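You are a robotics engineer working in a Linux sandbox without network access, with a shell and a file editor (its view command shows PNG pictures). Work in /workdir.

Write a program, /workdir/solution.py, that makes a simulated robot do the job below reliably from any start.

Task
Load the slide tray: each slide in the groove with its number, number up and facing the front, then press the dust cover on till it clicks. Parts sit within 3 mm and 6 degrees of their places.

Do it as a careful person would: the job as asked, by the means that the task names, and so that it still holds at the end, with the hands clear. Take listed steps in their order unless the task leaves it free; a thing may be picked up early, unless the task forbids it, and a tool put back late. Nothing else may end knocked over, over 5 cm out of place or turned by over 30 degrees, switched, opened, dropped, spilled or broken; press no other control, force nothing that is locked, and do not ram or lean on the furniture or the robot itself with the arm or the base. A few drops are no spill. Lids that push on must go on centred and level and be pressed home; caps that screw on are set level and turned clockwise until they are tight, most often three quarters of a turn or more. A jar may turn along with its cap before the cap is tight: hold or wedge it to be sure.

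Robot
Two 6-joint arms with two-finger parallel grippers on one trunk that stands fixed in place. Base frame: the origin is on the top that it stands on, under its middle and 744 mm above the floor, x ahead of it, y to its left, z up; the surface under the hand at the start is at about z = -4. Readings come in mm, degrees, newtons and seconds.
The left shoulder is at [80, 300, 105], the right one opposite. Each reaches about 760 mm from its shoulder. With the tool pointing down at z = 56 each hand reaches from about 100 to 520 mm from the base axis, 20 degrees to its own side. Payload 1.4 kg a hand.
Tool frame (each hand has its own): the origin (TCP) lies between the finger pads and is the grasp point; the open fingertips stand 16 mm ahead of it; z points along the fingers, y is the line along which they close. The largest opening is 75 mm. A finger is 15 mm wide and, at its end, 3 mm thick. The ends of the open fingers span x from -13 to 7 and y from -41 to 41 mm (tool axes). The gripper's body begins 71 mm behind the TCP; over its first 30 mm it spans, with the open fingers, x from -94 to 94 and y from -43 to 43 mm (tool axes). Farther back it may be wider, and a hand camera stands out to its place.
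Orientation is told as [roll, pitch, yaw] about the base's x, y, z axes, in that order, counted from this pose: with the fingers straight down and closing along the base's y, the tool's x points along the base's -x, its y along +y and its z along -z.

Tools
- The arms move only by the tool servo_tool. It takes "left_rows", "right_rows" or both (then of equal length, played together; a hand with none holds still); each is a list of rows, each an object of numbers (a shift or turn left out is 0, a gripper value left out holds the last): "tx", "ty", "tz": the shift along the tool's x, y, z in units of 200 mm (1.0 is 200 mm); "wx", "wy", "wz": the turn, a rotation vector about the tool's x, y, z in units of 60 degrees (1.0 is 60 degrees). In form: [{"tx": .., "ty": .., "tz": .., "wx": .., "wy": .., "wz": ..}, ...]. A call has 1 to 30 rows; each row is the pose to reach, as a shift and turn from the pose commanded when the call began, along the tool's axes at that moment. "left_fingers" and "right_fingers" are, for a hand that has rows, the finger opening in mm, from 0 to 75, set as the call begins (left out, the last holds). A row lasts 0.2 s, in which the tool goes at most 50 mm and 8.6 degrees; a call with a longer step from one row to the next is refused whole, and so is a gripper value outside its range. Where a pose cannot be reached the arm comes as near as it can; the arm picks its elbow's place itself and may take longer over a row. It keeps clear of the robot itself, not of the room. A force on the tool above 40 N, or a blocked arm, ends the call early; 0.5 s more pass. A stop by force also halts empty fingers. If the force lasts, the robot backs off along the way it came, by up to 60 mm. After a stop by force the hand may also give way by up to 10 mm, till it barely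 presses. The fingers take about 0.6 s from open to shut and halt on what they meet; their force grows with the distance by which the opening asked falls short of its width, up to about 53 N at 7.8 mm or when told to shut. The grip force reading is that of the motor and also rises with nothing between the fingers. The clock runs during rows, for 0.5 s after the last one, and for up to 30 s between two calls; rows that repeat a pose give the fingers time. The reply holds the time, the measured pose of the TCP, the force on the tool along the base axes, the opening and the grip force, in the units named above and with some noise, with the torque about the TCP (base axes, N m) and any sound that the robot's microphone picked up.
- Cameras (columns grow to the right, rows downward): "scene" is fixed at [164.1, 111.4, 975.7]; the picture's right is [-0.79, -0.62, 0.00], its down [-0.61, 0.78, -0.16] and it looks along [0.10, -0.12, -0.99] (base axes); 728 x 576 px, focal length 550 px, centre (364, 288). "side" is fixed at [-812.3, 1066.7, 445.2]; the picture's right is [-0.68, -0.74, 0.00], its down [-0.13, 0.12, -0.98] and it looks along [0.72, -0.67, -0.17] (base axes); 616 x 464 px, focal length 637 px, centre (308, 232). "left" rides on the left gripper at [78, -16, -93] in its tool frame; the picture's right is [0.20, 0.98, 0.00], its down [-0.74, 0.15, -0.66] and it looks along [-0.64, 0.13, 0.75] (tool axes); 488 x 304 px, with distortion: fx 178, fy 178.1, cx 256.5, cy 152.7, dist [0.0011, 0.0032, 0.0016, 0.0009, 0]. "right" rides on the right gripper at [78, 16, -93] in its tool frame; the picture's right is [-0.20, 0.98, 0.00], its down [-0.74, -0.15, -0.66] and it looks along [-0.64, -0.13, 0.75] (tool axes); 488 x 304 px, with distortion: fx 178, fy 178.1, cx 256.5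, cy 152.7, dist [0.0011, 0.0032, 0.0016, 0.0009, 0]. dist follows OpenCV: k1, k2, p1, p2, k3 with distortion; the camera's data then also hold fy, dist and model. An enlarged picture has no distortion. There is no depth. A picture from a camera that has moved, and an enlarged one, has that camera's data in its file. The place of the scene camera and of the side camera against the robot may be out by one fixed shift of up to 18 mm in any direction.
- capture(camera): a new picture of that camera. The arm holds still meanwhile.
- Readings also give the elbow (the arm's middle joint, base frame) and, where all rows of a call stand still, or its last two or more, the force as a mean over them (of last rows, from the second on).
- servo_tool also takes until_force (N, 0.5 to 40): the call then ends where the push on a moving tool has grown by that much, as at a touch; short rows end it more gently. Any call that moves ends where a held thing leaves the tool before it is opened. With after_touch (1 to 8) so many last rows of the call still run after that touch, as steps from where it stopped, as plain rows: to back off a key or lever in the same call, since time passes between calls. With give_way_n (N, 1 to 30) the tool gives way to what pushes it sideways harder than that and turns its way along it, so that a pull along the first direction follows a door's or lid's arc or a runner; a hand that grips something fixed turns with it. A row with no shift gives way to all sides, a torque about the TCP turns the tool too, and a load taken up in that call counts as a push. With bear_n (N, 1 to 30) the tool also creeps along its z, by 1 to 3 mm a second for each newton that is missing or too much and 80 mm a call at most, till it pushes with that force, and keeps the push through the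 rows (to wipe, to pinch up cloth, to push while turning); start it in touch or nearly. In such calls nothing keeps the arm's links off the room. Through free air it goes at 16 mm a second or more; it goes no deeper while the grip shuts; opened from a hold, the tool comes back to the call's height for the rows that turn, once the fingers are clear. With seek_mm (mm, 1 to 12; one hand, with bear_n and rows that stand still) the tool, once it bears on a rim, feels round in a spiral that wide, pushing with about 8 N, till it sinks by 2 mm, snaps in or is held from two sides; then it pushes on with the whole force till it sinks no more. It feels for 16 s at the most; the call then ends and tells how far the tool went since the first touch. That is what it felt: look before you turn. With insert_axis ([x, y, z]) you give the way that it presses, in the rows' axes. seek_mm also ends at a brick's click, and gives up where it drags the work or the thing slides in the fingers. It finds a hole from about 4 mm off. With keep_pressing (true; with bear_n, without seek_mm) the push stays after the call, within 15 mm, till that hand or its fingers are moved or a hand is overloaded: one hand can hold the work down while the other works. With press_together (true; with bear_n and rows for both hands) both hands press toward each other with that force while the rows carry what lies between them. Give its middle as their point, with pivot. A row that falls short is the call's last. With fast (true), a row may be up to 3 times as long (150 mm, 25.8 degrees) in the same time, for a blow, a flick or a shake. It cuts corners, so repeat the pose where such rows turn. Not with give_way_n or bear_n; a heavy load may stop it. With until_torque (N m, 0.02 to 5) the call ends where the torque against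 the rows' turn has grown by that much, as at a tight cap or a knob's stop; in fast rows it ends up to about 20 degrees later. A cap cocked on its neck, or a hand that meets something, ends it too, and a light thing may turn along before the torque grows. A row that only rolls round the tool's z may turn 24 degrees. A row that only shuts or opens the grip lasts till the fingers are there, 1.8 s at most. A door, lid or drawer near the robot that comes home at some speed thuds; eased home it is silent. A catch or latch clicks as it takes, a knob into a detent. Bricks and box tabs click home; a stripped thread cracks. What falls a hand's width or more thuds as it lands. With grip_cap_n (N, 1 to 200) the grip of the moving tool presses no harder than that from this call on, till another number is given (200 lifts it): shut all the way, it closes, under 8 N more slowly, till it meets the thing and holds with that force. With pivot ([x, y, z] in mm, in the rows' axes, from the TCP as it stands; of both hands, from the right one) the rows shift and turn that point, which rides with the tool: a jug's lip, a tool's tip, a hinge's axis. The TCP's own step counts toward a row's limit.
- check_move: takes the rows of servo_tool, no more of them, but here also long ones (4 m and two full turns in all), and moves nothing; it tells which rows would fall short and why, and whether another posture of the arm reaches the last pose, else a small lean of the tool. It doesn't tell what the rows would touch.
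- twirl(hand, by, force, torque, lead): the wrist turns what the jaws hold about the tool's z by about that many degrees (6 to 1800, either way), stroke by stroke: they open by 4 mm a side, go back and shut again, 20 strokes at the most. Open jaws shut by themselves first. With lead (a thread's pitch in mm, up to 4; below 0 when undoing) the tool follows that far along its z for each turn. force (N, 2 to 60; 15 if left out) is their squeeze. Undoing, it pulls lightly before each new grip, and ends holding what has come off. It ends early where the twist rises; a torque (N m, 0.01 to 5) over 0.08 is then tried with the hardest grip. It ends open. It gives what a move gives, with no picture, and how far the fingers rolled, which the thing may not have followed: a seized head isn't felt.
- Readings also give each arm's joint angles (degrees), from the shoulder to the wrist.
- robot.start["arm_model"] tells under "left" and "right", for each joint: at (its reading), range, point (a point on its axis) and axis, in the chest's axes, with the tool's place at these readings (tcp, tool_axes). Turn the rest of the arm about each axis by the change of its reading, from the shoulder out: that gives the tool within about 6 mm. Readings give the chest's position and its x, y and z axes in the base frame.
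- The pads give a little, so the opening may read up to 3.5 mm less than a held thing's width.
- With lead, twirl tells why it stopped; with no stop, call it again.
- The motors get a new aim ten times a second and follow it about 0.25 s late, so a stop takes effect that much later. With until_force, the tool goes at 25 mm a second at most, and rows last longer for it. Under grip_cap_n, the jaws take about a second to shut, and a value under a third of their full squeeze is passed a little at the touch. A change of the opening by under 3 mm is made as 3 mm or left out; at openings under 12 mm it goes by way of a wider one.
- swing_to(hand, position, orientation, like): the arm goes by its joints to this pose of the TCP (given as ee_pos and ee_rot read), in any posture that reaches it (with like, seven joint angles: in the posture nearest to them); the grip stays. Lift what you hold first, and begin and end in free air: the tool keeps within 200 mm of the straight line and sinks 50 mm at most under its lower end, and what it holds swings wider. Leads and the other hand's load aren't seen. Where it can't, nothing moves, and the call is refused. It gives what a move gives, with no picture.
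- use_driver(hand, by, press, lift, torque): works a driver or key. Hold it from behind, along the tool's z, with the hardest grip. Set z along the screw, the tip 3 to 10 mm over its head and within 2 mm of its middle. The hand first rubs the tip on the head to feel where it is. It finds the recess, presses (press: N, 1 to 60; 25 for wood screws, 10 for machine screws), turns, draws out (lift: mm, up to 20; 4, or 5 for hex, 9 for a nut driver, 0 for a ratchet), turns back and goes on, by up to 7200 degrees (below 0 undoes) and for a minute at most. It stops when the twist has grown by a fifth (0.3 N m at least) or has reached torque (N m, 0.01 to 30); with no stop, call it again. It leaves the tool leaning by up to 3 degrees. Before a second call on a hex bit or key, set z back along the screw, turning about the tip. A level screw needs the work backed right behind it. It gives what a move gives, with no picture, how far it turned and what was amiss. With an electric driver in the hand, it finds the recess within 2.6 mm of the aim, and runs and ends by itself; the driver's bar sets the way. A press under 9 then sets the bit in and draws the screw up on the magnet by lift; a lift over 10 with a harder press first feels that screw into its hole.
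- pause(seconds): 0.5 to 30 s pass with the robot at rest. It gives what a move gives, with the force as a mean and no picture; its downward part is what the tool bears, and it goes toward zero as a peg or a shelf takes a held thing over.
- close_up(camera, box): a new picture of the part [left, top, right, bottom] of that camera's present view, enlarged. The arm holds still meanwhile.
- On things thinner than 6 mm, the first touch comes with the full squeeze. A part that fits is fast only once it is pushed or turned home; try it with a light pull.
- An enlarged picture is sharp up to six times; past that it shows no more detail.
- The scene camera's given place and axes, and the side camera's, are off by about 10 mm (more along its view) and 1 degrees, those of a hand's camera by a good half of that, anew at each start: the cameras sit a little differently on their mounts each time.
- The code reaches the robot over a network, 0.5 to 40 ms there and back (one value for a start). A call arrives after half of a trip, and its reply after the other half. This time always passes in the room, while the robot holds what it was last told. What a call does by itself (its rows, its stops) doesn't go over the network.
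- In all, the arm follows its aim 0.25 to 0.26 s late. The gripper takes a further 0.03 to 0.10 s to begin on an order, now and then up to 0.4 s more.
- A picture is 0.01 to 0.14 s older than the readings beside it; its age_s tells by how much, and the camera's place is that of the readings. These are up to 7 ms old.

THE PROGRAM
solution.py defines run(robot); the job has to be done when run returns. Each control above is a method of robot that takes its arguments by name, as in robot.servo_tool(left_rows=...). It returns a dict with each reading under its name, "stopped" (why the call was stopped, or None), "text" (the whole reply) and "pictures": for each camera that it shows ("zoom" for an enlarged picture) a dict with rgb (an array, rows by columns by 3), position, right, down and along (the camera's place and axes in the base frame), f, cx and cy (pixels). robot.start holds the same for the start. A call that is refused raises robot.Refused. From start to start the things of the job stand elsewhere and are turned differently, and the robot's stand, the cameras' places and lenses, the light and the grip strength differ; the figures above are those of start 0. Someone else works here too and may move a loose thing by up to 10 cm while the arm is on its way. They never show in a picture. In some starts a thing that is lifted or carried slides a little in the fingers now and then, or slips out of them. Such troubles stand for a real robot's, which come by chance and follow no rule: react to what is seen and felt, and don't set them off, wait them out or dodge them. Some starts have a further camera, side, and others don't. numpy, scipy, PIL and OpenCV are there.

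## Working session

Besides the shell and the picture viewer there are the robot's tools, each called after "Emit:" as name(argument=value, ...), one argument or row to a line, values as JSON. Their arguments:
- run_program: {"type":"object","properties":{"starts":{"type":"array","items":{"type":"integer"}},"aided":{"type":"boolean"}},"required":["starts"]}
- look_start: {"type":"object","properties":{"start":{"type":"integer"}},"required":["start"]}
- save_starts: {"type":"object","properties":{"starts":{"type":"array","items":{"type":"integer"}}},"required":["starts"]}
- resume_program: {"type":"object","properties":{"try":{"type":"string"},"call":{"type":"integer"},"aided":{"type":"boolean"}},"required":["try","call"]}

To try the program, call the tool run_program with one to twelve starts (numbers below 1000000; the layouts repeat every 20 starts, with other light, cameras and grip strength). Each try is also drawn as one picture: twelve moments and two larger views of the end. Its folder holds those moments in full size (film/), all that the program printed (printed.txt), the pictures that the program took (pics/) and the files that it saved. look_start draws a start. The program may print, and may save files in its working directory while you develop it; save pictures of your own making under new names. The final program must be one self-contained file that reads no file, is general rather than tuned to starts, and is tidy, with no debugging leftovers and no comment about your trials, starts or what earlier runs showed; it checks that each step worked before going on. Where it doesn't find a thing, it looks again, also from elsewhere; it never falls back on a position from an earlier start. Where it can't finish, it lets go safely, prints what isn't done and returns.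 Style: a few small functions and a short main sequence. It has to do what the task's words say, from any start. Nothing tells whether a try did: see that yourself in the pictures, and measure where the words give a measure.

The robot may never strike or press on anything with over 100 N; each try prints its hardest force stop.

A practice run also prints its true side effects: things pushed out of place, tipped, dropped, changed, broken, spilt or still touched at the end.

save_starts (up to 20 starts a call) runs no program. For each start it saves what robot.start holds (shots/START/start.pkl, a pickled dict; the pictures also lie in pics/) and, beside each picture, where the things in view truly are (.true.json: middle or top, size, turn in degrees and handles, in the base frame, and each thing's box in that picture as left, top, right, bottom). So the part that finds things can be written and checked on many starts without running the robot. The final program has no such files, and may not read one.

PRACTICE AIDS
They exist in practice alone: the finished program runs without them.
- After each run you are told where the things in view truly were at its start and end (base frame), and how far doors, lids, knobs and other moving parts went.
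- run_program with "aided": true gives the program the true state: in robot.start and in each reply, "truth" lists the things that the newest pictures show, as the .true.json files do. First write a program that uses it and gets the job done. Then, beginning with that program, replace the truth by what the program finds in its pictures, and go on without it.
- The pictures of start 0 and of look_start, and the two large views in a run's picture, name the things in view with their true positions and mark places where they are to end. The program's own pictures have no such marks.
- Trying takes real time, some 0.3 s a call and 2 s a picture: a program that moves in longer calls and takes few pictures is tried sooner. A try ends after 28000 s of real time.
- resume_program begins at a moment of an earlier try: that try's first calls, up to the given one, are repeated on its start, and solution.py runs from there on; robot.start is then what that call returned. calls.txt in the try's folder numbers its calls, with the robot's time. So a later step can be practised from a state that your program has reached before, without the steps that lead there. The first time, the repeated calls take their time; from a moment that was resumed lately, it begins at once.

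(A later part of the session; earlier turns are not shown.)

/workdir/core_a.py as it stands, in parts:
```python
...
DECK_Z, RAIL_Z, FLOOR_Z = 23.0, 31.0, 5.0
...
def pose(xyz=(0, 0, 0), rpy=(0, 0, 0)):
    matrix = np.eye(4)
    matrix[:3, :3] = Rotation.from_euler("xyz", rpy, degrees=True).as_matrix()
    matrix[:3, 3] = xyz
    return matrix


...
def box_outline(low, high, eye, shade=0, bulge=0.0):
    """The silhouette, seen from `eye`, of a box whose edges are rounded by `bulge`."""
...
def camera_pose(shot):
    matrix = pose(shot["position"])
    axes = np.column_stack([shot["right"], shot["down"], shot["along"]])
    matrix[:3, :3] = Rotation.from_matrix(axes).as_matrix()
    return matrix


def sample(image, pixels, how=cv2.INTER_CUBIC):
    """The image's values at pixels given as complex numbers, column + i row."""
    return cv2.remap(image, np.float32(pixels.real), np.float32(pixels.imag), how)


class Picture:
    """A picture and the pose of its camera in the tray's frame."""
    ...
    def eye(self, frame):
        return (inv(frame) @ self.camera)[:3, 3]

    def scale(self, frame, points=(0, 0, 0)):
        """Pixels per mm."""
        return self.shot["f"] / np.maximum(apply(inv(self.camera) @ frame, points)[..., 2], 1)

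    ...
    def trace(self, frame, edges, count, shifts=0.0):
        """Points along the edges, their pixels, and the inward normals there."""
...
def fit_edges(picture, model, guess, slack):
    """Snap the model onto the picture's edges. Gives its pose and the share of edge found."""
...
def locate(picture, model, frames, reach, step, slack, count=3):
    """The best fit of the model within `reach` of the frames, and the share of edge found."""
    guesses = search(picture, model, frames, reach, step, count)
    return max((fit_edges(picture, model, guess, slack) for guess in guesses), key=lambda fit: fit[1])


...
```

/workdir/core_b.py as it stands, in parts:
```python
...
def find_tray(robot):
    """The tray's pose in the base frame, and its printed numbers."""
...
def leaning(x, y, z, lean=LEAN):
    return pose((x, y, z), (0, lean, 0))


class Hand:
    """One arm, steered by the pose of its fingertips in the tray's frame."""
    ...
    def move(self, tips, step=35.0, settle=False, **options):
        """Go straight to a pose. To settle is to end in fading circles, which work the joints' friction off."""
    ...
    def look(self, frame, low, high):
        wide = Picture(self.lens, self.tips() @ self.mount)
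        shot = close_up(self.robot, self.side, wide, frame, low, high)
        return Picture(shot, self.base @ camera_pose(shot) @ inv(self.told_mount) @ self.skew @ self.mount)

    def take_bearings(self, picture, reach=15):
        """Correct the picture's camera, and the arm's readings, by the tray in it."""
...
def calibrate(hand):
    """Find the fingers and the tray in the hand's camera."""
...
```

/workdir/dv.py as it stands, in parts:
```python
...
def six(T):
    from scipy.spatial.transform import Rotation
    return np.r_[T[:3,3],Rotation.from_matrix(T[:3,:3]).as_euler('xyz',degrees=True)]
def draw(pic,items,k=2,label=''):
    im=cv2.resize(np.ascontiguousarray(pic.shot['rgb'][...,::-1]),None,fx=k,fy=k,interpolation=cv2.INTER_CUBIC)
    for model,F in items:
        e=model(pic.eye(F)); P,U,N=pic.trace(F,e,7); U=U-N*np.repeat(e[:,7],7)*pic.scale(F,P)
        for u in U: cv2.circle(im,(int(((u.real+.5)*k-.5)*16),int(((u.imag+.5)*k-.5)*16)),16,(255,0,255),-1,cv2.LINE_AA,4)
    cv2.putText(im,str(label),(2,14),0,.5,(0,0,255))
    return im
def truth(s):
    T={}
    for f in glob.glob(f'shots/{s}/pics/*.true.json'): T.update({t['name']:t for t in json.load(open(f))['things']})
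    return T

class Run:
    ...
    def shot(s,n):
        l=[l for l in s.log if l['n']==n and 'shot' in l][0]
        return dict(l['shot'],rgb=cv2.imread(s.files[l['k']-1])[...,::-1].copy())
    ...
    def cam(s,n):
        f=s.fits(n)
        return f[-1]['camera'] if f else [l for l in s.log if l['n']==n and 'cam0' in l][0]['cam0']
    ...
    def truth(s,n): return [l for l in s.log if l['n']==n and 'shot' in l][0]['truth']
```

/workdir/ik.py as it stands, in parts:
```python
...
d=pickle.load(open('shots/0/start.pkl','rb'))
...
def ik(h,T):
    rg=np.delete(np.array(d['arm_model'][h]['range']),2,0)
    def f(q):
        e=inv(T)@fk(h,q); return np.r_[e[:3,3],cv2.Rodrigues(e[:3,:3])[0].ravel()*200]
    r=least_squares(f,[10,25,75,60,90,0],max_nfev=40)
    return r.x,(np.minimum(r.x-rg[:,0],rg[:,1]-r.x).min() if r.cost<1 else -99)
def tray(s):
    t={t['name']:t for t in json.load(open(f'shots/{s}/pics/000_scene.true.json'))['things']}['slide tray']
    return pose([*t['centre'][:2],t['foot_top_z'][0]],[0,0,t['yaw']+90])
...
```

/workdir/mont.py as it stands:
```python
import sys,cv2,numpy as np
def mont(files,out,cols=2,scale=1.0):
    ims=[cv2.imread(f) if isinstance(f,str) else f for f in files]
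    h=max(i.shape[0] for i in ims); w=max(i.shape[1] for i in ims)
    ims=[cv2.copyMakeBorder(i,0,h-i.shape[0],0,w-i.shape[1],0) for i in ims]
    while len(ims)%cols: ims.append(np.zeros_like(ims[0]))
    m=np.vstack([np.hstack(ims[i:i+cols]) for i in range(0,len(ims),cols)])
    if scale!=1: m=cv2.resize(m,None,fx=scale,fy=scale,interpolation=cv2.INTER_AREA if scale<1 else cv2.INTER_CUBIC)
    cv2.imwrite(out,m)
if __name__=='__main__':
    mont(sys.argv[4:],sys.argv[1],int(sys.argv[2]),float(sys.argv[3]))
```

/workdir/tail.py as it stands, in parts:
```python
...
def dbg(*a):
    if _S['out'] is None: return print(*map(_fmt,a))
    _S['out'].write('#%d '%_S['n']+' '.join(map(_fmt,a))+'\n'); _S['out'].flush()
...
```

View /workdir/v/a.png

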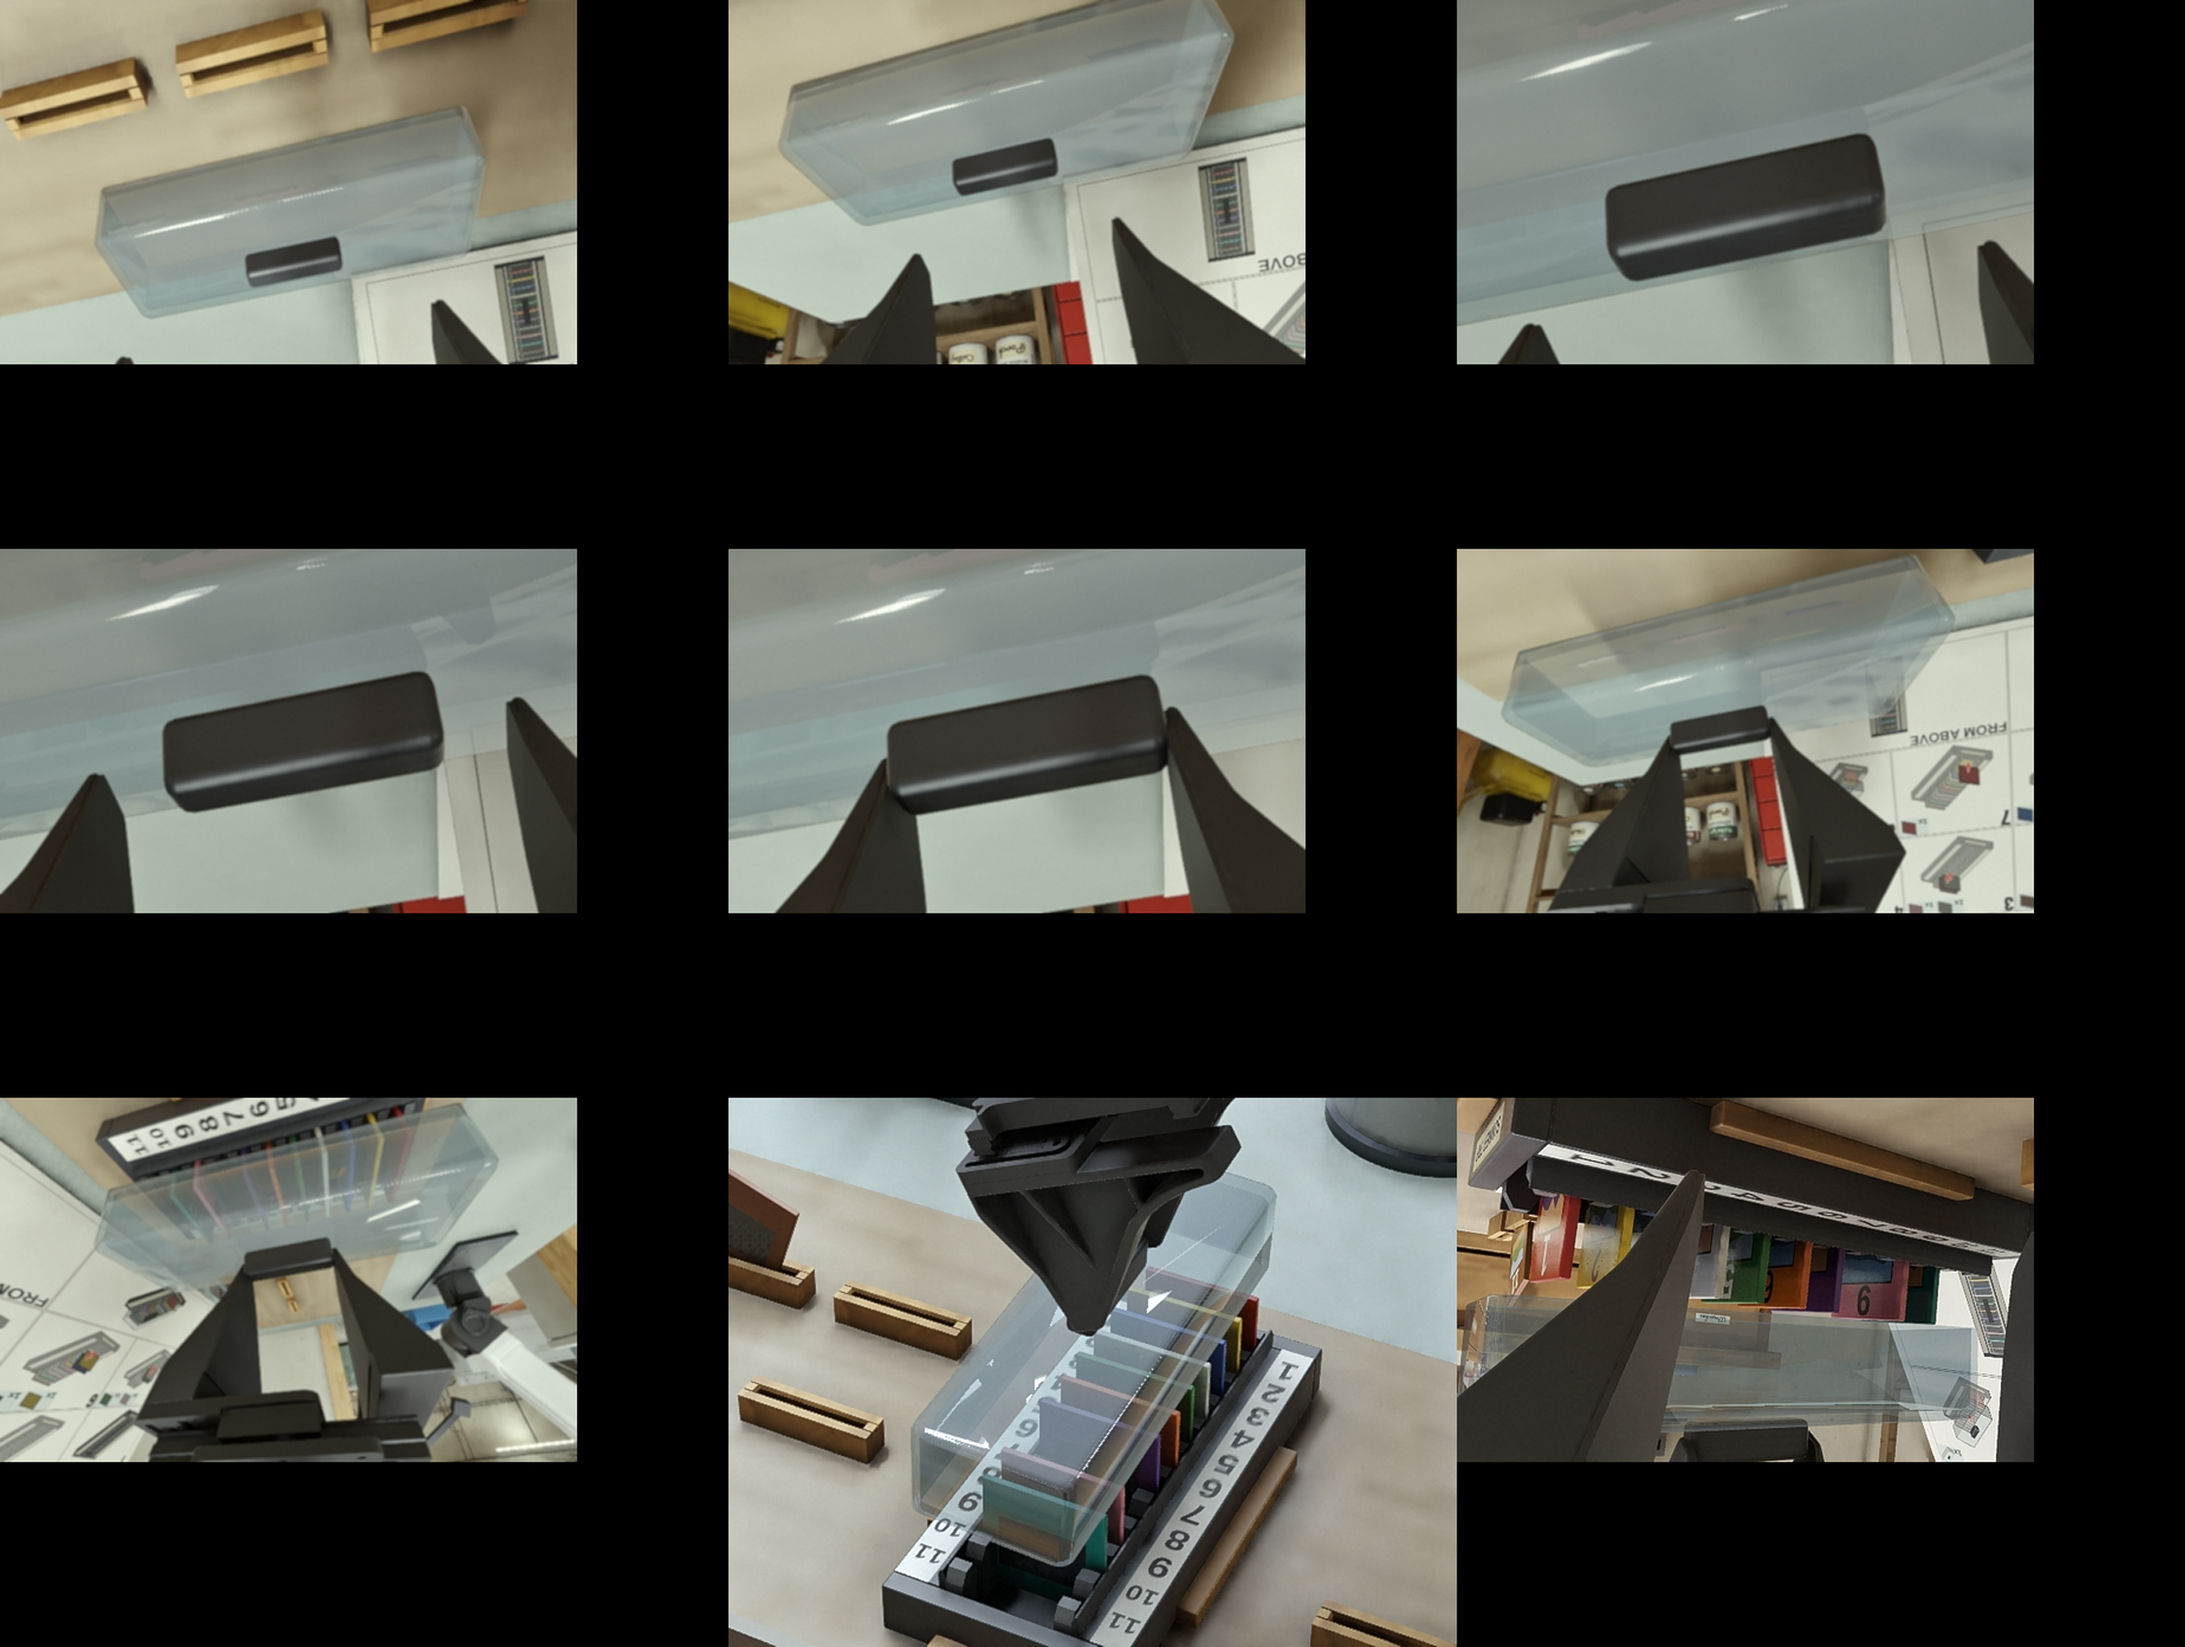

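View /workdir/start0/pics/000_scene.png

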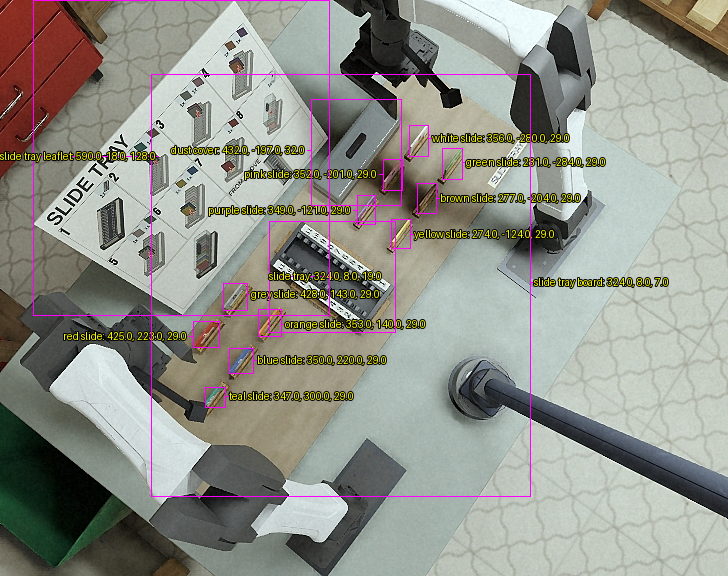

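```bash
cd /workdir && cat > c1.py <<'E'
from dv import *
from core_a import *
R=Run('008*')
def model(L=96.5,W=32.5,H=40,r=3,hl=25,hw=6,h0=40,h1=56,hr=2,z0=0):
    return lambda eye: np.vstack([box_outline((-W,-L,z0),(W,L,H),eye,0,r),box_outline((-hw,-hl,h0),(hw,hl,h1),eye,-1,hr)])
if __name__=='__main__':
  ims=[]
  for n,g in [(9,pose((105,-213,0))),(11,pose((106,-215,0))),(19,pose((100,-215,58))),(22,pose((0,-5,59),(0,0,90)))]:
    p=Picture(R.shot(n),R.cam(n)); m=model()
    F,q=locate(p,m,[g],(14,14,14),2,(5,5,5,3,3,3)); F,q=fit_edges(p,m,F,(5,5,5,3,3,3)); print(n,six(F),q)
    ims.append(draw(p,[(m,F)],2,n))
  mont(ims,'v/a.png',2)
E
python3 c1.py; python3 mont.py v/b.png 2 1.6 runs/008_start2/pics/{316,317}_zoom.png
```

```text
9 [ 111.3 -215.4    3.5   -1.1   -1.3    1. ] 0.875
11 [ 111.5 -217.7   -1.1   -3.    -2.2   -1.2] 0.8888888888888888
19 [ 101.5 -215.8   60.4   -1.3   -1.3    0.2] 0.6666666666666666
22 [-0.4 -2.  62.  -0.4 -1.8 89.7] 0.6805555555555556
```

View /workdir/v/a.png

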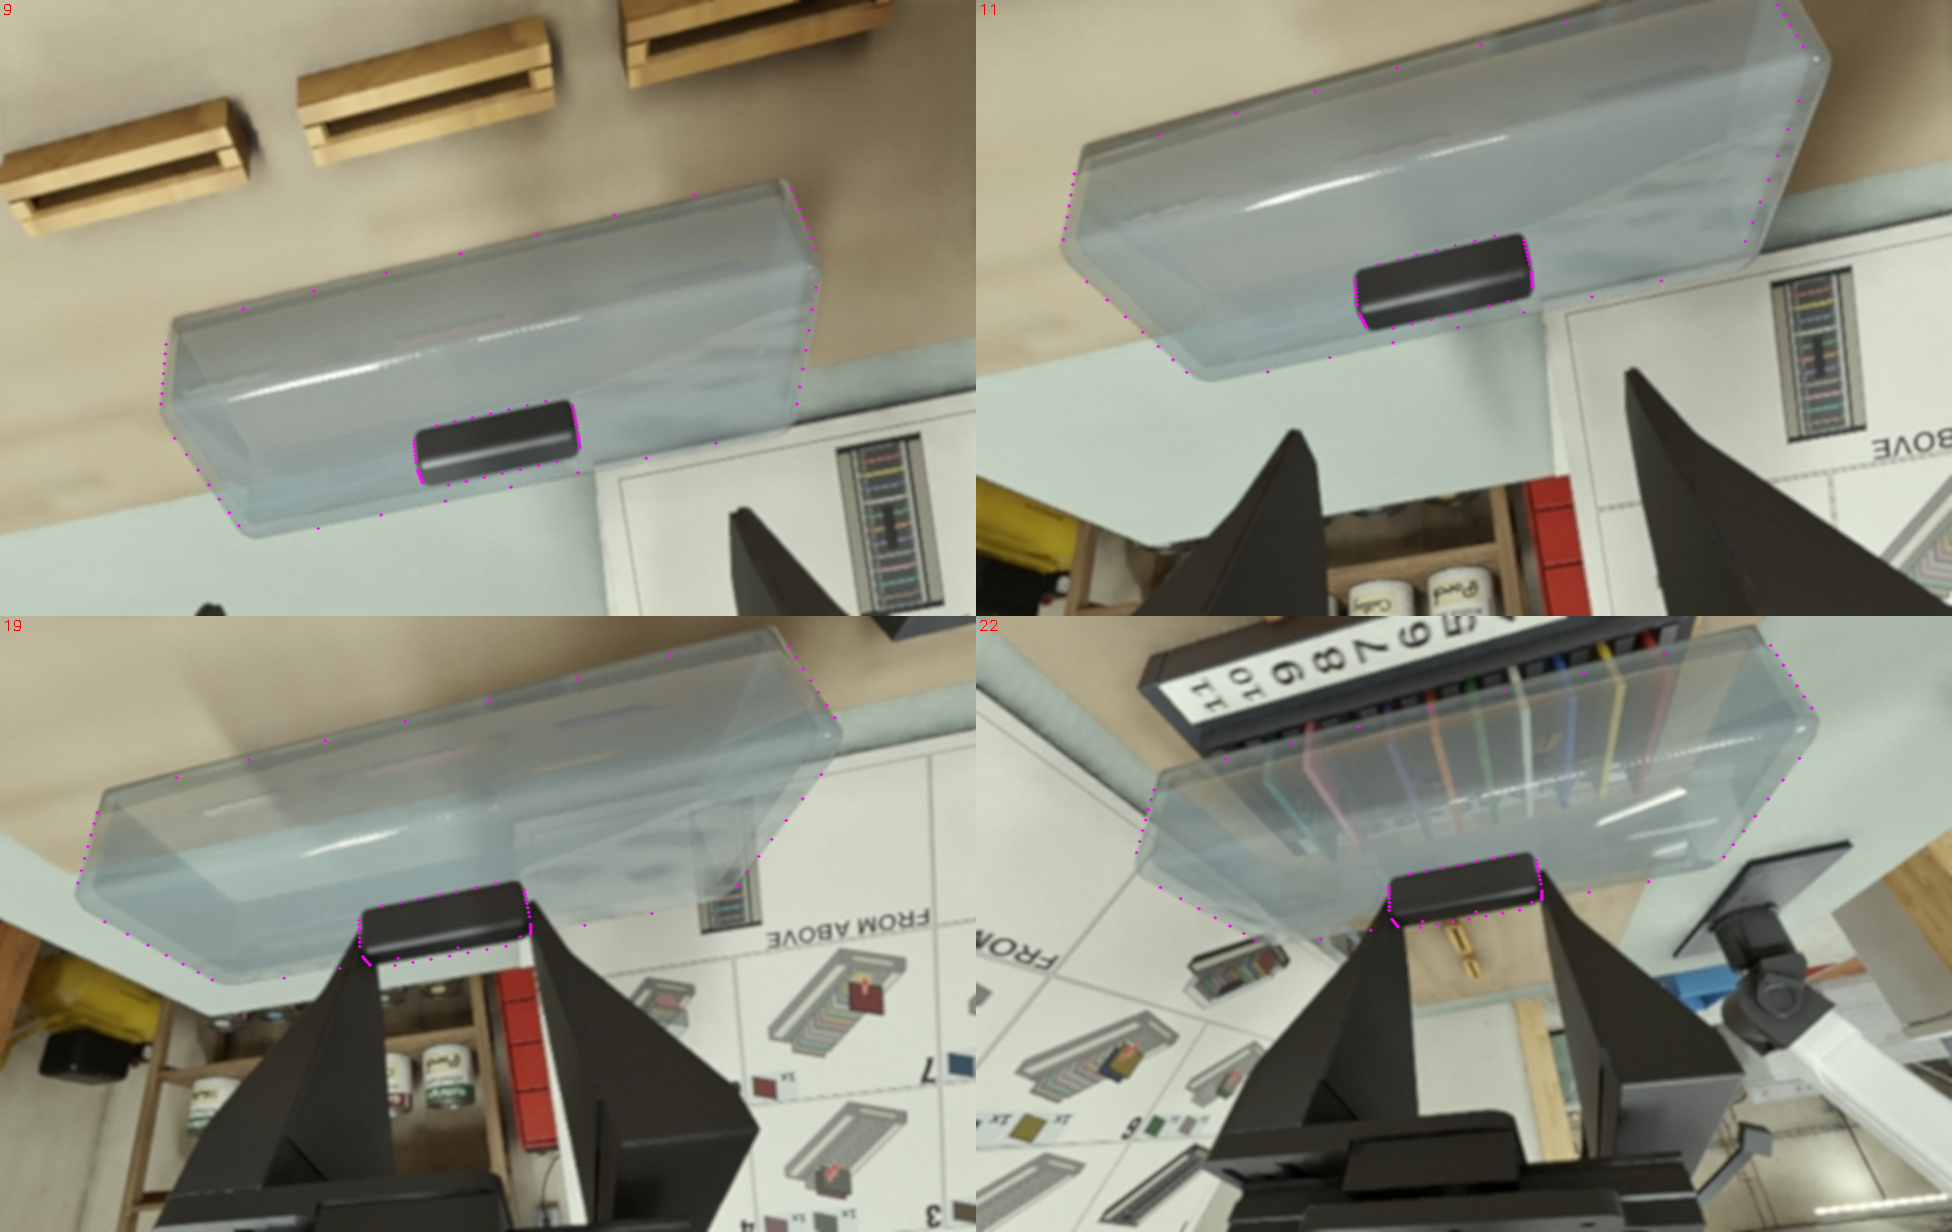

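View /workdir/v/b.png

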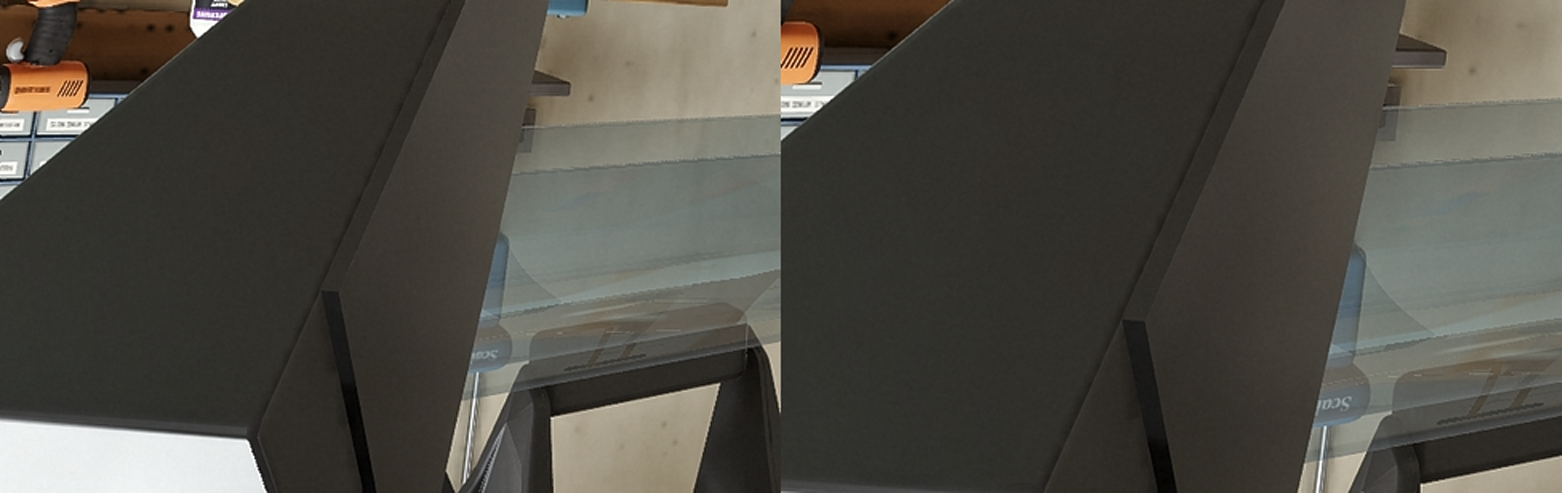

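```bash
cd /workdir && cat > c2.py <<'E'
from c1 import *
# hand-picked silhouette segments in the 2x montage
segs={9:((0,0),[((200,313),(770,182)),((171,330),(162,400)),((168,424),(238,526)),((270,535),(590,467)),((802,405),(820,280)),((816,254),(787,187))]),
11:((976,0),[((1100,141),(1700,2)),((1081,152),(1062,238)),((1072,265),(1190,374)),((1225,379),(1535,308)),((1762,246),(1828,75)),((1825,42),(1801,3))]),
19:((0,616),[((120,786),(760,629)),((102,798),(77,880)),((90,905),(205,977)),((240,983),(335,969)),((755,872),(836,752)),((835,718),(783,634))]),
22:((976,616),[((1175,767),(1740,627)),((1158,780),(1135,862)),((1145,885),(1255,945)),((1560,897),(1700,870)),((1735,848),(1813,738)),((1812,705),(1762,633))])}
g={9:pose((111,-215,3)),11:pose((111,-217,0)),19:pose((101,-215,60)),22:pose((0,-2,62),(0,0,90))}
P={n:Picture(R.shot(n),R.cam(n)) for n in (9,11,13,15,17,19,22)}
def snap(p,u,nn,r=1.5):
    t=np.linspace(-r,r,31); pr=u[:,None]+nn*t
    s=norm(sample(p.slopes[0],pr)*nn.real+sample(p.slopes[1],pr)*nn.imag,axis=2)
    return u+nn*t[s.argmax(1)]
body={};hand={}
for n,(o,ss) in segs.items():
    pts=[]
    for a,b in ss:
        a,b=[(complex(*np.subtract(v,o))+.5+.5j)/2-.5-.5j for v in (a,b)]
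        pts.append(snap(P[n],np.linspace(a,b,10),1j*(b-a)/abs(b-a)))
    body[n]=np.concatenate(pts)
g[13]=g[15]=g[17]=pose((106,-215,0))
hm=lambda eye: box_outline((-6,-25,41),(6,25,56),eye,-1,2)
for n,p in P.items():
    F,q=locate(p,hm,[g[n]],(8,8,8),2,(5,5,5,2,2,2))
    if n in(13,15,17): g[n]=F
    e=hm(p.eye(F)); Pt,U,N=p.trace(F,e,6); U=U-N*2*p.scale(F,Pt)
    hand[n]=np.array([snap(p,np.array([u]),nn,1.0*p.scale(F))[0] for u,nn in zip(U,N)])
def dist(p,F,e,U):
    Pt,V,N=p.trace(F,e,2); V=V-N*np.repeat(e[:,7],2)*p.scale(F,Pt)*np.sqrt(1+((((V-complex(p.shot['cx'],p.shot['cy']))/N).real)/p.shot['f'])**2)
    A,B=V[::2],V[1::2]; N=-1j*(B-A)/abs(B-A)
    return (((U[:,None]-A)/N).real).min(1)
ns=list(P)
def res(x):
    W,H,r,hw,h0,h1,hr,z0,hl=x[:9]; out=[]
    for i,n in enumerate(ns):
        c=x[9+6*i:15+6*i]; F=g[n]@pose(c[:3],c[3:]); p=P[n]; eye=p.eye(F)
        if n in body: out.append(dist(p,F,box_outline((-W,-96.5,z0),(W,96.5,H),eye,0,r),body[n]))
        out.append(dist(p,F,box_outline((-hw,-hl,h0),(hw,hl,h1),eye,0,hr),hand[n]))
        out.append(six(F)[3:5]/(1 if n<19 else 4))
    out.append([(W-32.5)*10,(z0+.41*r)*10,(h1-56)*1,(hl-25)*5,(hw-6)*.3])
    return np.concatenate(out)
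x=least_squares(res,np.r_[32.5,40,3,6,41,56,2,-1,25,np.zeros(6*len(ns))],loss='cauchy',f_scale=.4).x
print('W,H,r,hw,h0,h1,hr,z0,hl',x[:9].round(2).tolist(),np.median(abs(res(x))))
ims=[]
W,H,r,hw,h0,h1,hr,z0,hl=x[:9]
for i,n in enumerate(ns):
    c=x[9+6*i:15+6*i]; F=g[n]@pose(c[:3],c[3:]); print(n,six(F))
    if n in (9,13,19,22): ims.append(draw(P[n],[(model(96.5,W,H,r,hl,hw,h0,h1,hr,z0),F)],1.6,n))
mont(ims,'v/a.png',2)
E
python3 c2.py; python3 -c "
from dv import *
print(truth(0)['dust cover'],truth(0)['slide tray'])"
```

```text
W,H,r,hw,h0,h1,hr,z0,hl [31.2, 40.69, 2.67, 6.14, 39.74, 56.08, 4.08, -3.1, 24.95] 0.1416200799670852
9 [ 111.6 -214.9    4.4   -0.6   -2.6    0.1]
11 [ 108.8 -215.5    1.8   -0.9   -2.7   -0. ]
13 [ 104.3 -214.9    1.9   -0.3   -0.1    0.4]
15 [ 102.8 -213.6    1.6   -0.7   -0.1    0.5]
17 [ 107.5 -214.2    2.    -0.6   -5.7    0.7]
19 [ 101.7 -215.5   59.6   -1.5   -1.3   -0.3]
22 [ 0.1 -2.1 61.3 -0.4 -1.6 89.8]
{'name': 'dust cover', 'centre': [432.0, -197.0, 32.0], 'size': [65.0, 193.0, 56.0], 'yaw': 2.0, 'tilt': 0, 'foot_top_z': [4.0, 60.0]} {'name': 'slide tray', 'centre': [324.0, 8.0, 19.0], 'size': [96.0, 204.0, 31.0], 'yaw': -88.0, 'tilt': 0, 'foot_top_z': [4.0, 35.0], 'box': [-2, 18, 39, 82]}
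```

View /workdir/v/a.png

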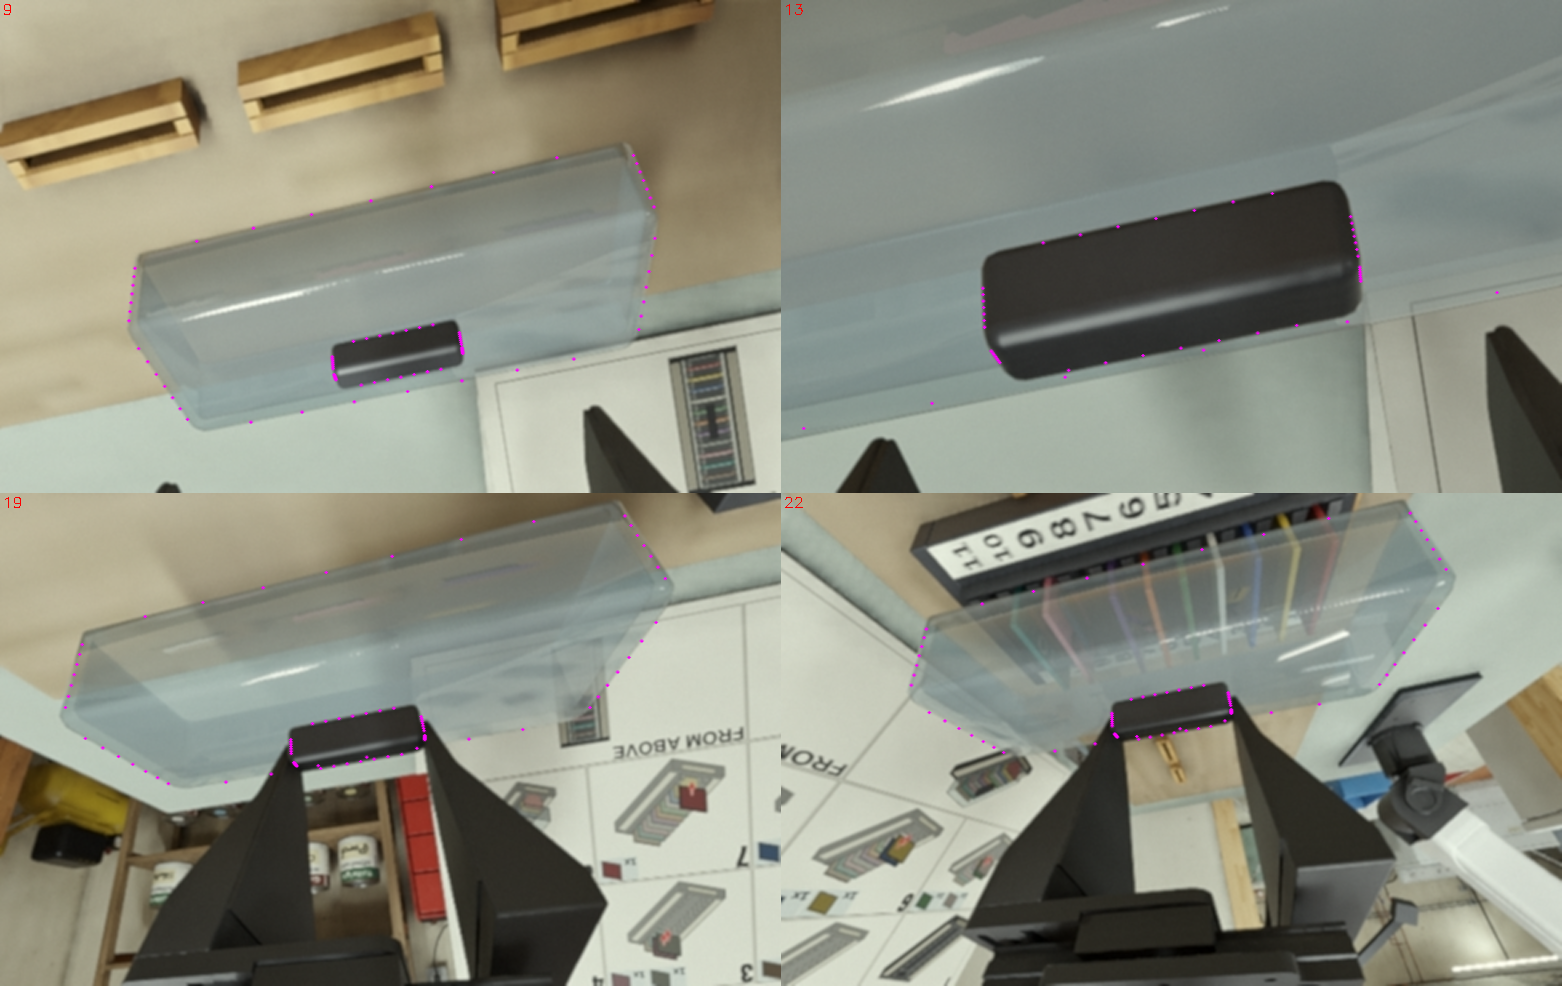

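```bash
cd /workdir && python3 - <<'E'
import re
s=open('c2.py').read()
s=s.replace("    out.append([(W-32.5)*10,(z0+.41*r)*10,(h1-56)*1,(hl-25)*5,(hw-6)*.3])\n    return np.concatenate(out)","    o=np.concatenate(out)/.4; o=np.sign(o)*np.sqrt(np.log1p(o*o))\n    return np.r_[o,(W-32.5)*10,(z0+.5*r)*10,(h1-56)*10,(hl-25)*10,(hw-6)*1]")
s=s.replace(",loss='cauchy',f_scale=.4","")
open('c2.py','w').write(s)
E
python3 c2.py; python3 mont.py v/b.png 1 2.2 runs/008_start2/pics/311_zoom.png
```

```text
W,H,r,hw,h0,h1,hr,z0,hl [32.33, 41.86, 7.17, 6.15, 39.56, 55.99, 4.52, -3.57, 24.73] 0.4100673376247183
9 [ 109.  -214.8    6.6   -0.6   -2.3    0.1]
11 [ 106.9 -215.3    3.5   -0.9   -2.5    0.1]
13 [ 102.8 -214.6    3.1   -0.2    0.     0.6]
15 [ 101.4 -213.4    2.5   -0.5   -0.1    0.8]
17 [ 101.4 -214.5    2.7   -1.    -0.2    0. ]
19 [  99.9 -215.2   60.7   -1.4   -1.2   -0.2]
22 [-0.1 -3.9 62.3 -0.4 -1.2 89.9]
```

View /workdir/v/b.png

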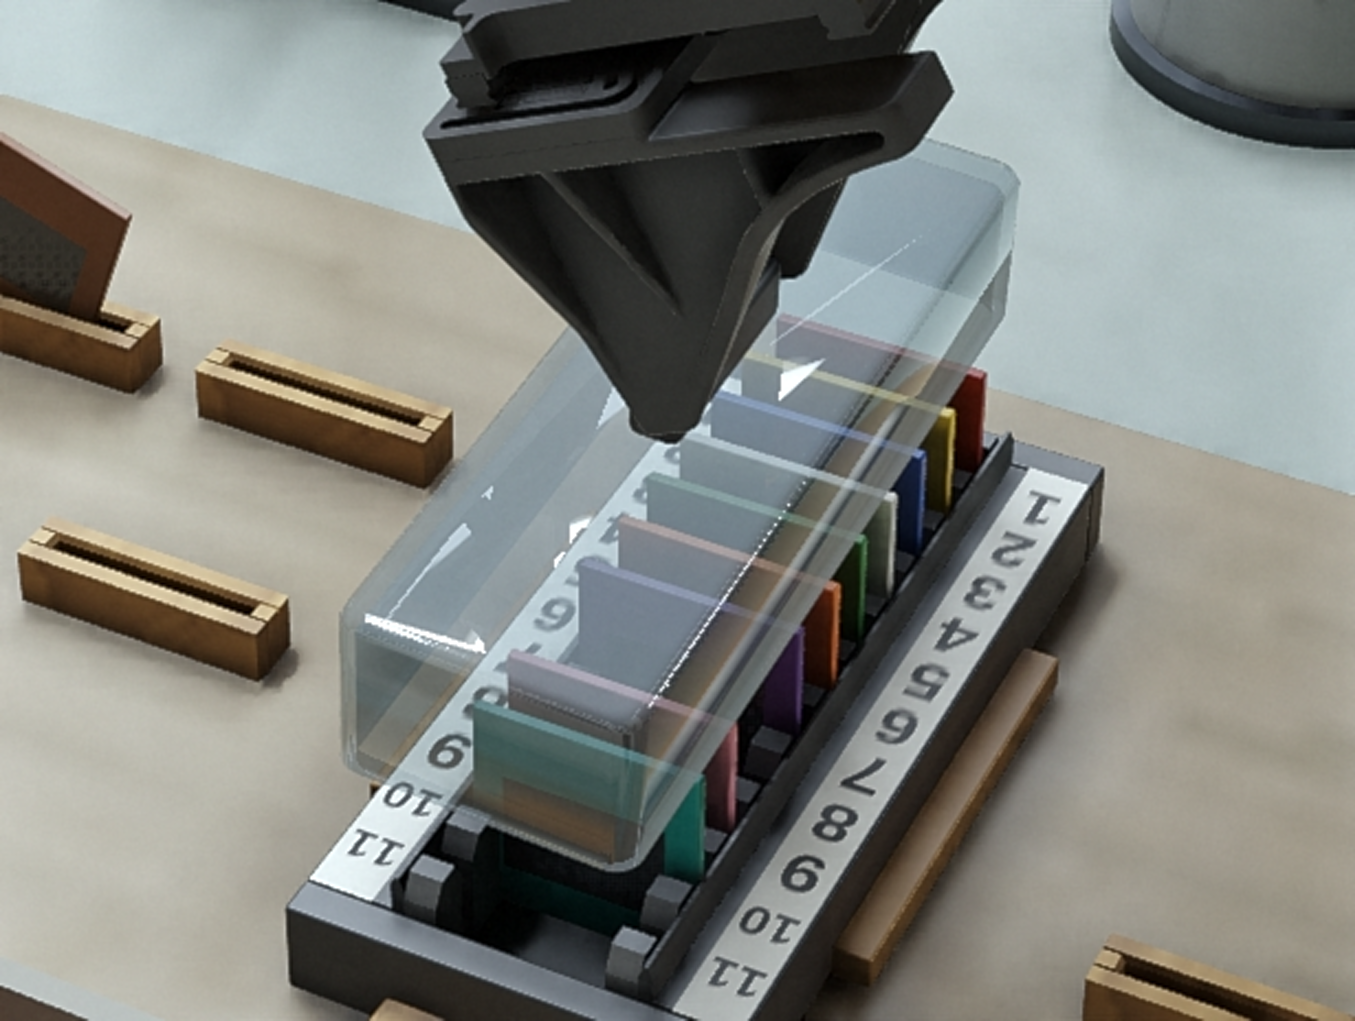

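```bash
cd /workdir && python3 - <<'E'
from ik import *
import pprint
for k,v in d['arm_model']['right'].items(): print(k,v)
print([k for k in d['arm_model']], [k for k in d])
from core_a import pose as P
for h,sg in (('right',1),('left',-1)):
  for back,z,lean,yaw in [(70,135,-25,0),(60,135,-30,30),(40,135,-30,60),(30,135,-30,90),(0,100,-30,90),(150,110,-30,90),(240,110,-30,90),(200,110,-30,60),(120,80,-50,60),(100,80,-55,30),(90,80,-50,0),(60,120,-30,-30),(40,120,-25,-60),(0,100,-30,0),(-60,100,-30,0),(30,130,-25,120)]:
    print(h,back,z,lean,yaw,[int(ik(h,tray(s)@P(rpy=(0,0,yaw*sg))@P((-back,0,z),(0,lean,0)))[1]) for s in (3,6,13)])
E
```

```text
at [0.4, 25.85, 0.0, 73.76, 81.79, 89.7, 0.37]
range [[-148.0, 173.0], [-88.0, 118.0], [0.0, 0.0], [2.0, 175.0], [-88.0, 88.0], [2.0, 178.0], [-118.0, 118.0]]
point [[60.0, -300.0, -40.9], [80.0, -299.8, 0.0], [80.0, -299.8, 0.0], [195.1, -299.0, 237.6], [446.7, -297.3, 255.8], [484.4, -297.0, 180.9], [444.0, -297.1, 146.6]]
axis [[0.0, 0.0, 1.0], [-0.007, 1.0, 0.0], [0.0, 0.0, 0.0], [-0.007, 1.0, 0.0], [-0.007, 1.0, 0.0], [-0.9997, -0.007, 0.0246], [-0.0246, 0.0051, -0.9997]]
slides [False, False, False, False, False, False, False]
tcp [396.8, -296.5, 16.7]
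tool_axes [[-0.9997, -0.0006, 0.0246], [-0.0005, 1.0, 0.0051], [-0.0246, 0.0051, -0.9997]]
['left', 'right'] ['stopped', 'text', 'time', 'left_ee_pos', 'left_ee_rot', 'left_wrist_force', 'left_torque', 'left_finger_gap', 'left_finger_force', 'left_joint angles', 'left_elbow', 'right_ee_pos', 'right_ee_rot', 'right_wrist_force', 'right_torque', 'right_finger_gap', 'right_finger_force', 'right_joint angles', 'right_elbow', 'chest position', 'chest axes', 'pictures', 'arm_model']
right 70 135 -25 0 [17, 12, 20]
right 60 135 -30 30 [36, 34, 33]
right 40 135 -30 60 [39, 34, 33]
right 30 135 -30 90 [28, 20, 21]
right 0 100 -30 90 [37, 28, 32]
right 150 110 -30 90 [25, 23, 12]
right 240 110 -30 90 [14, 16, 1]
right 200 110 -30 60 [31, 37, 12]
right 120 80 -50 60 [26, 39, 27]
right 100 80 -55 30 [28, 39, 19]
right 90 80 -50 0 [39, 41, 37]
right 60 120 -30 -30 [0, -20, 9]
right 40 120 -25 -60 [-19, -99, -4]
right 0 100 -30 0 [32, 25, 37]
right -60 100 -30 0 [33, 20, 39]
right 30 130 -25 120 [7, -11, 4]
left 70 135 -25 0 [20, 21, 4]
left 60 135 -30 30 [38, 37, 31]
left 40 135 -30 60 [37, 33, 36]
left 30 135 -30 90 [22, 17, 27]
left 0 100 -30 90 [31, 26, 33]
left 150 110 -30 90 [21, 14, 31]
left 240 110 -30 90 [12, 5, 24]
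left 200 110 -30 60 [35, 29, 40]
left 120 80 -50 60 [35, 38, 36]
left 100 80 -55 30 [30, 28, 46]
left 90 80 -50 0 [42, 45, 29]
left 60 120 -30 -30 [1, 6, -99]
left 40 120 -25 -60 [-99, -20, -99]
left 0 100 -30 0 [33, 35, 18]
left -60 100 -30 0 [30, 33, 15]
left 30 130 -25 120 [-2, -7, 0]
```

```bash
cd /workdir && cat > x.py <<'E'

def run(robot):
    import pickle
    tray, labels = find_tray(robot)
    out=[]
    for side in ("right","left"):
        hand = Hand(robot, side, tray, labels)
        calibrate(hand)
        for back,z,lean,yaw in [(70,135,-25,0),(0,100,-30,0),(-60,100,-30,0),(90,80,-45,0),(100,80,-50,30),(60,135,-30,30),(40,135,-30,60),(120,85,-45,60),(200,110,-30,60),(220,110,-35,80),(150,110,-30,90),(30,135,-30,90),(0,100,-30,90),(0,80,-25,90),(40,135,-30,45),(70,135,-25,0)]:
            hand.move(pose(rpy=(0,0,-yaw*hand.sign))@leaning(-back,0,z,lean),settle=True)
            p=hand.look(np.eye(4),(-110,-65,DECK_Z),(110,65,DECK_Z))
            try: hand.take_bearings(p,25)
            except Trouble: dbg('none',back,z,lean,yaw); continue
            out.append(dict(side=side,tag=(back,z,lean,yaw),n=p.shot['n'],true=p.camera@inv(hand.mount),read=camera_pose(p.shot)@inv(hand.told_mount),q=hand.reply[side+'_joint angles']))
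        hand.move(hand.rest)
    pickle.dump(dict(out=out,tray=tray,model=robot.start['arm_model'],chest=robot.start['chest position'],labels=labels),open('cal.pkl','wb'))
E
cat core_a.py core_b.py x.py tail.py > solution.py
```

```text
(no output)
```

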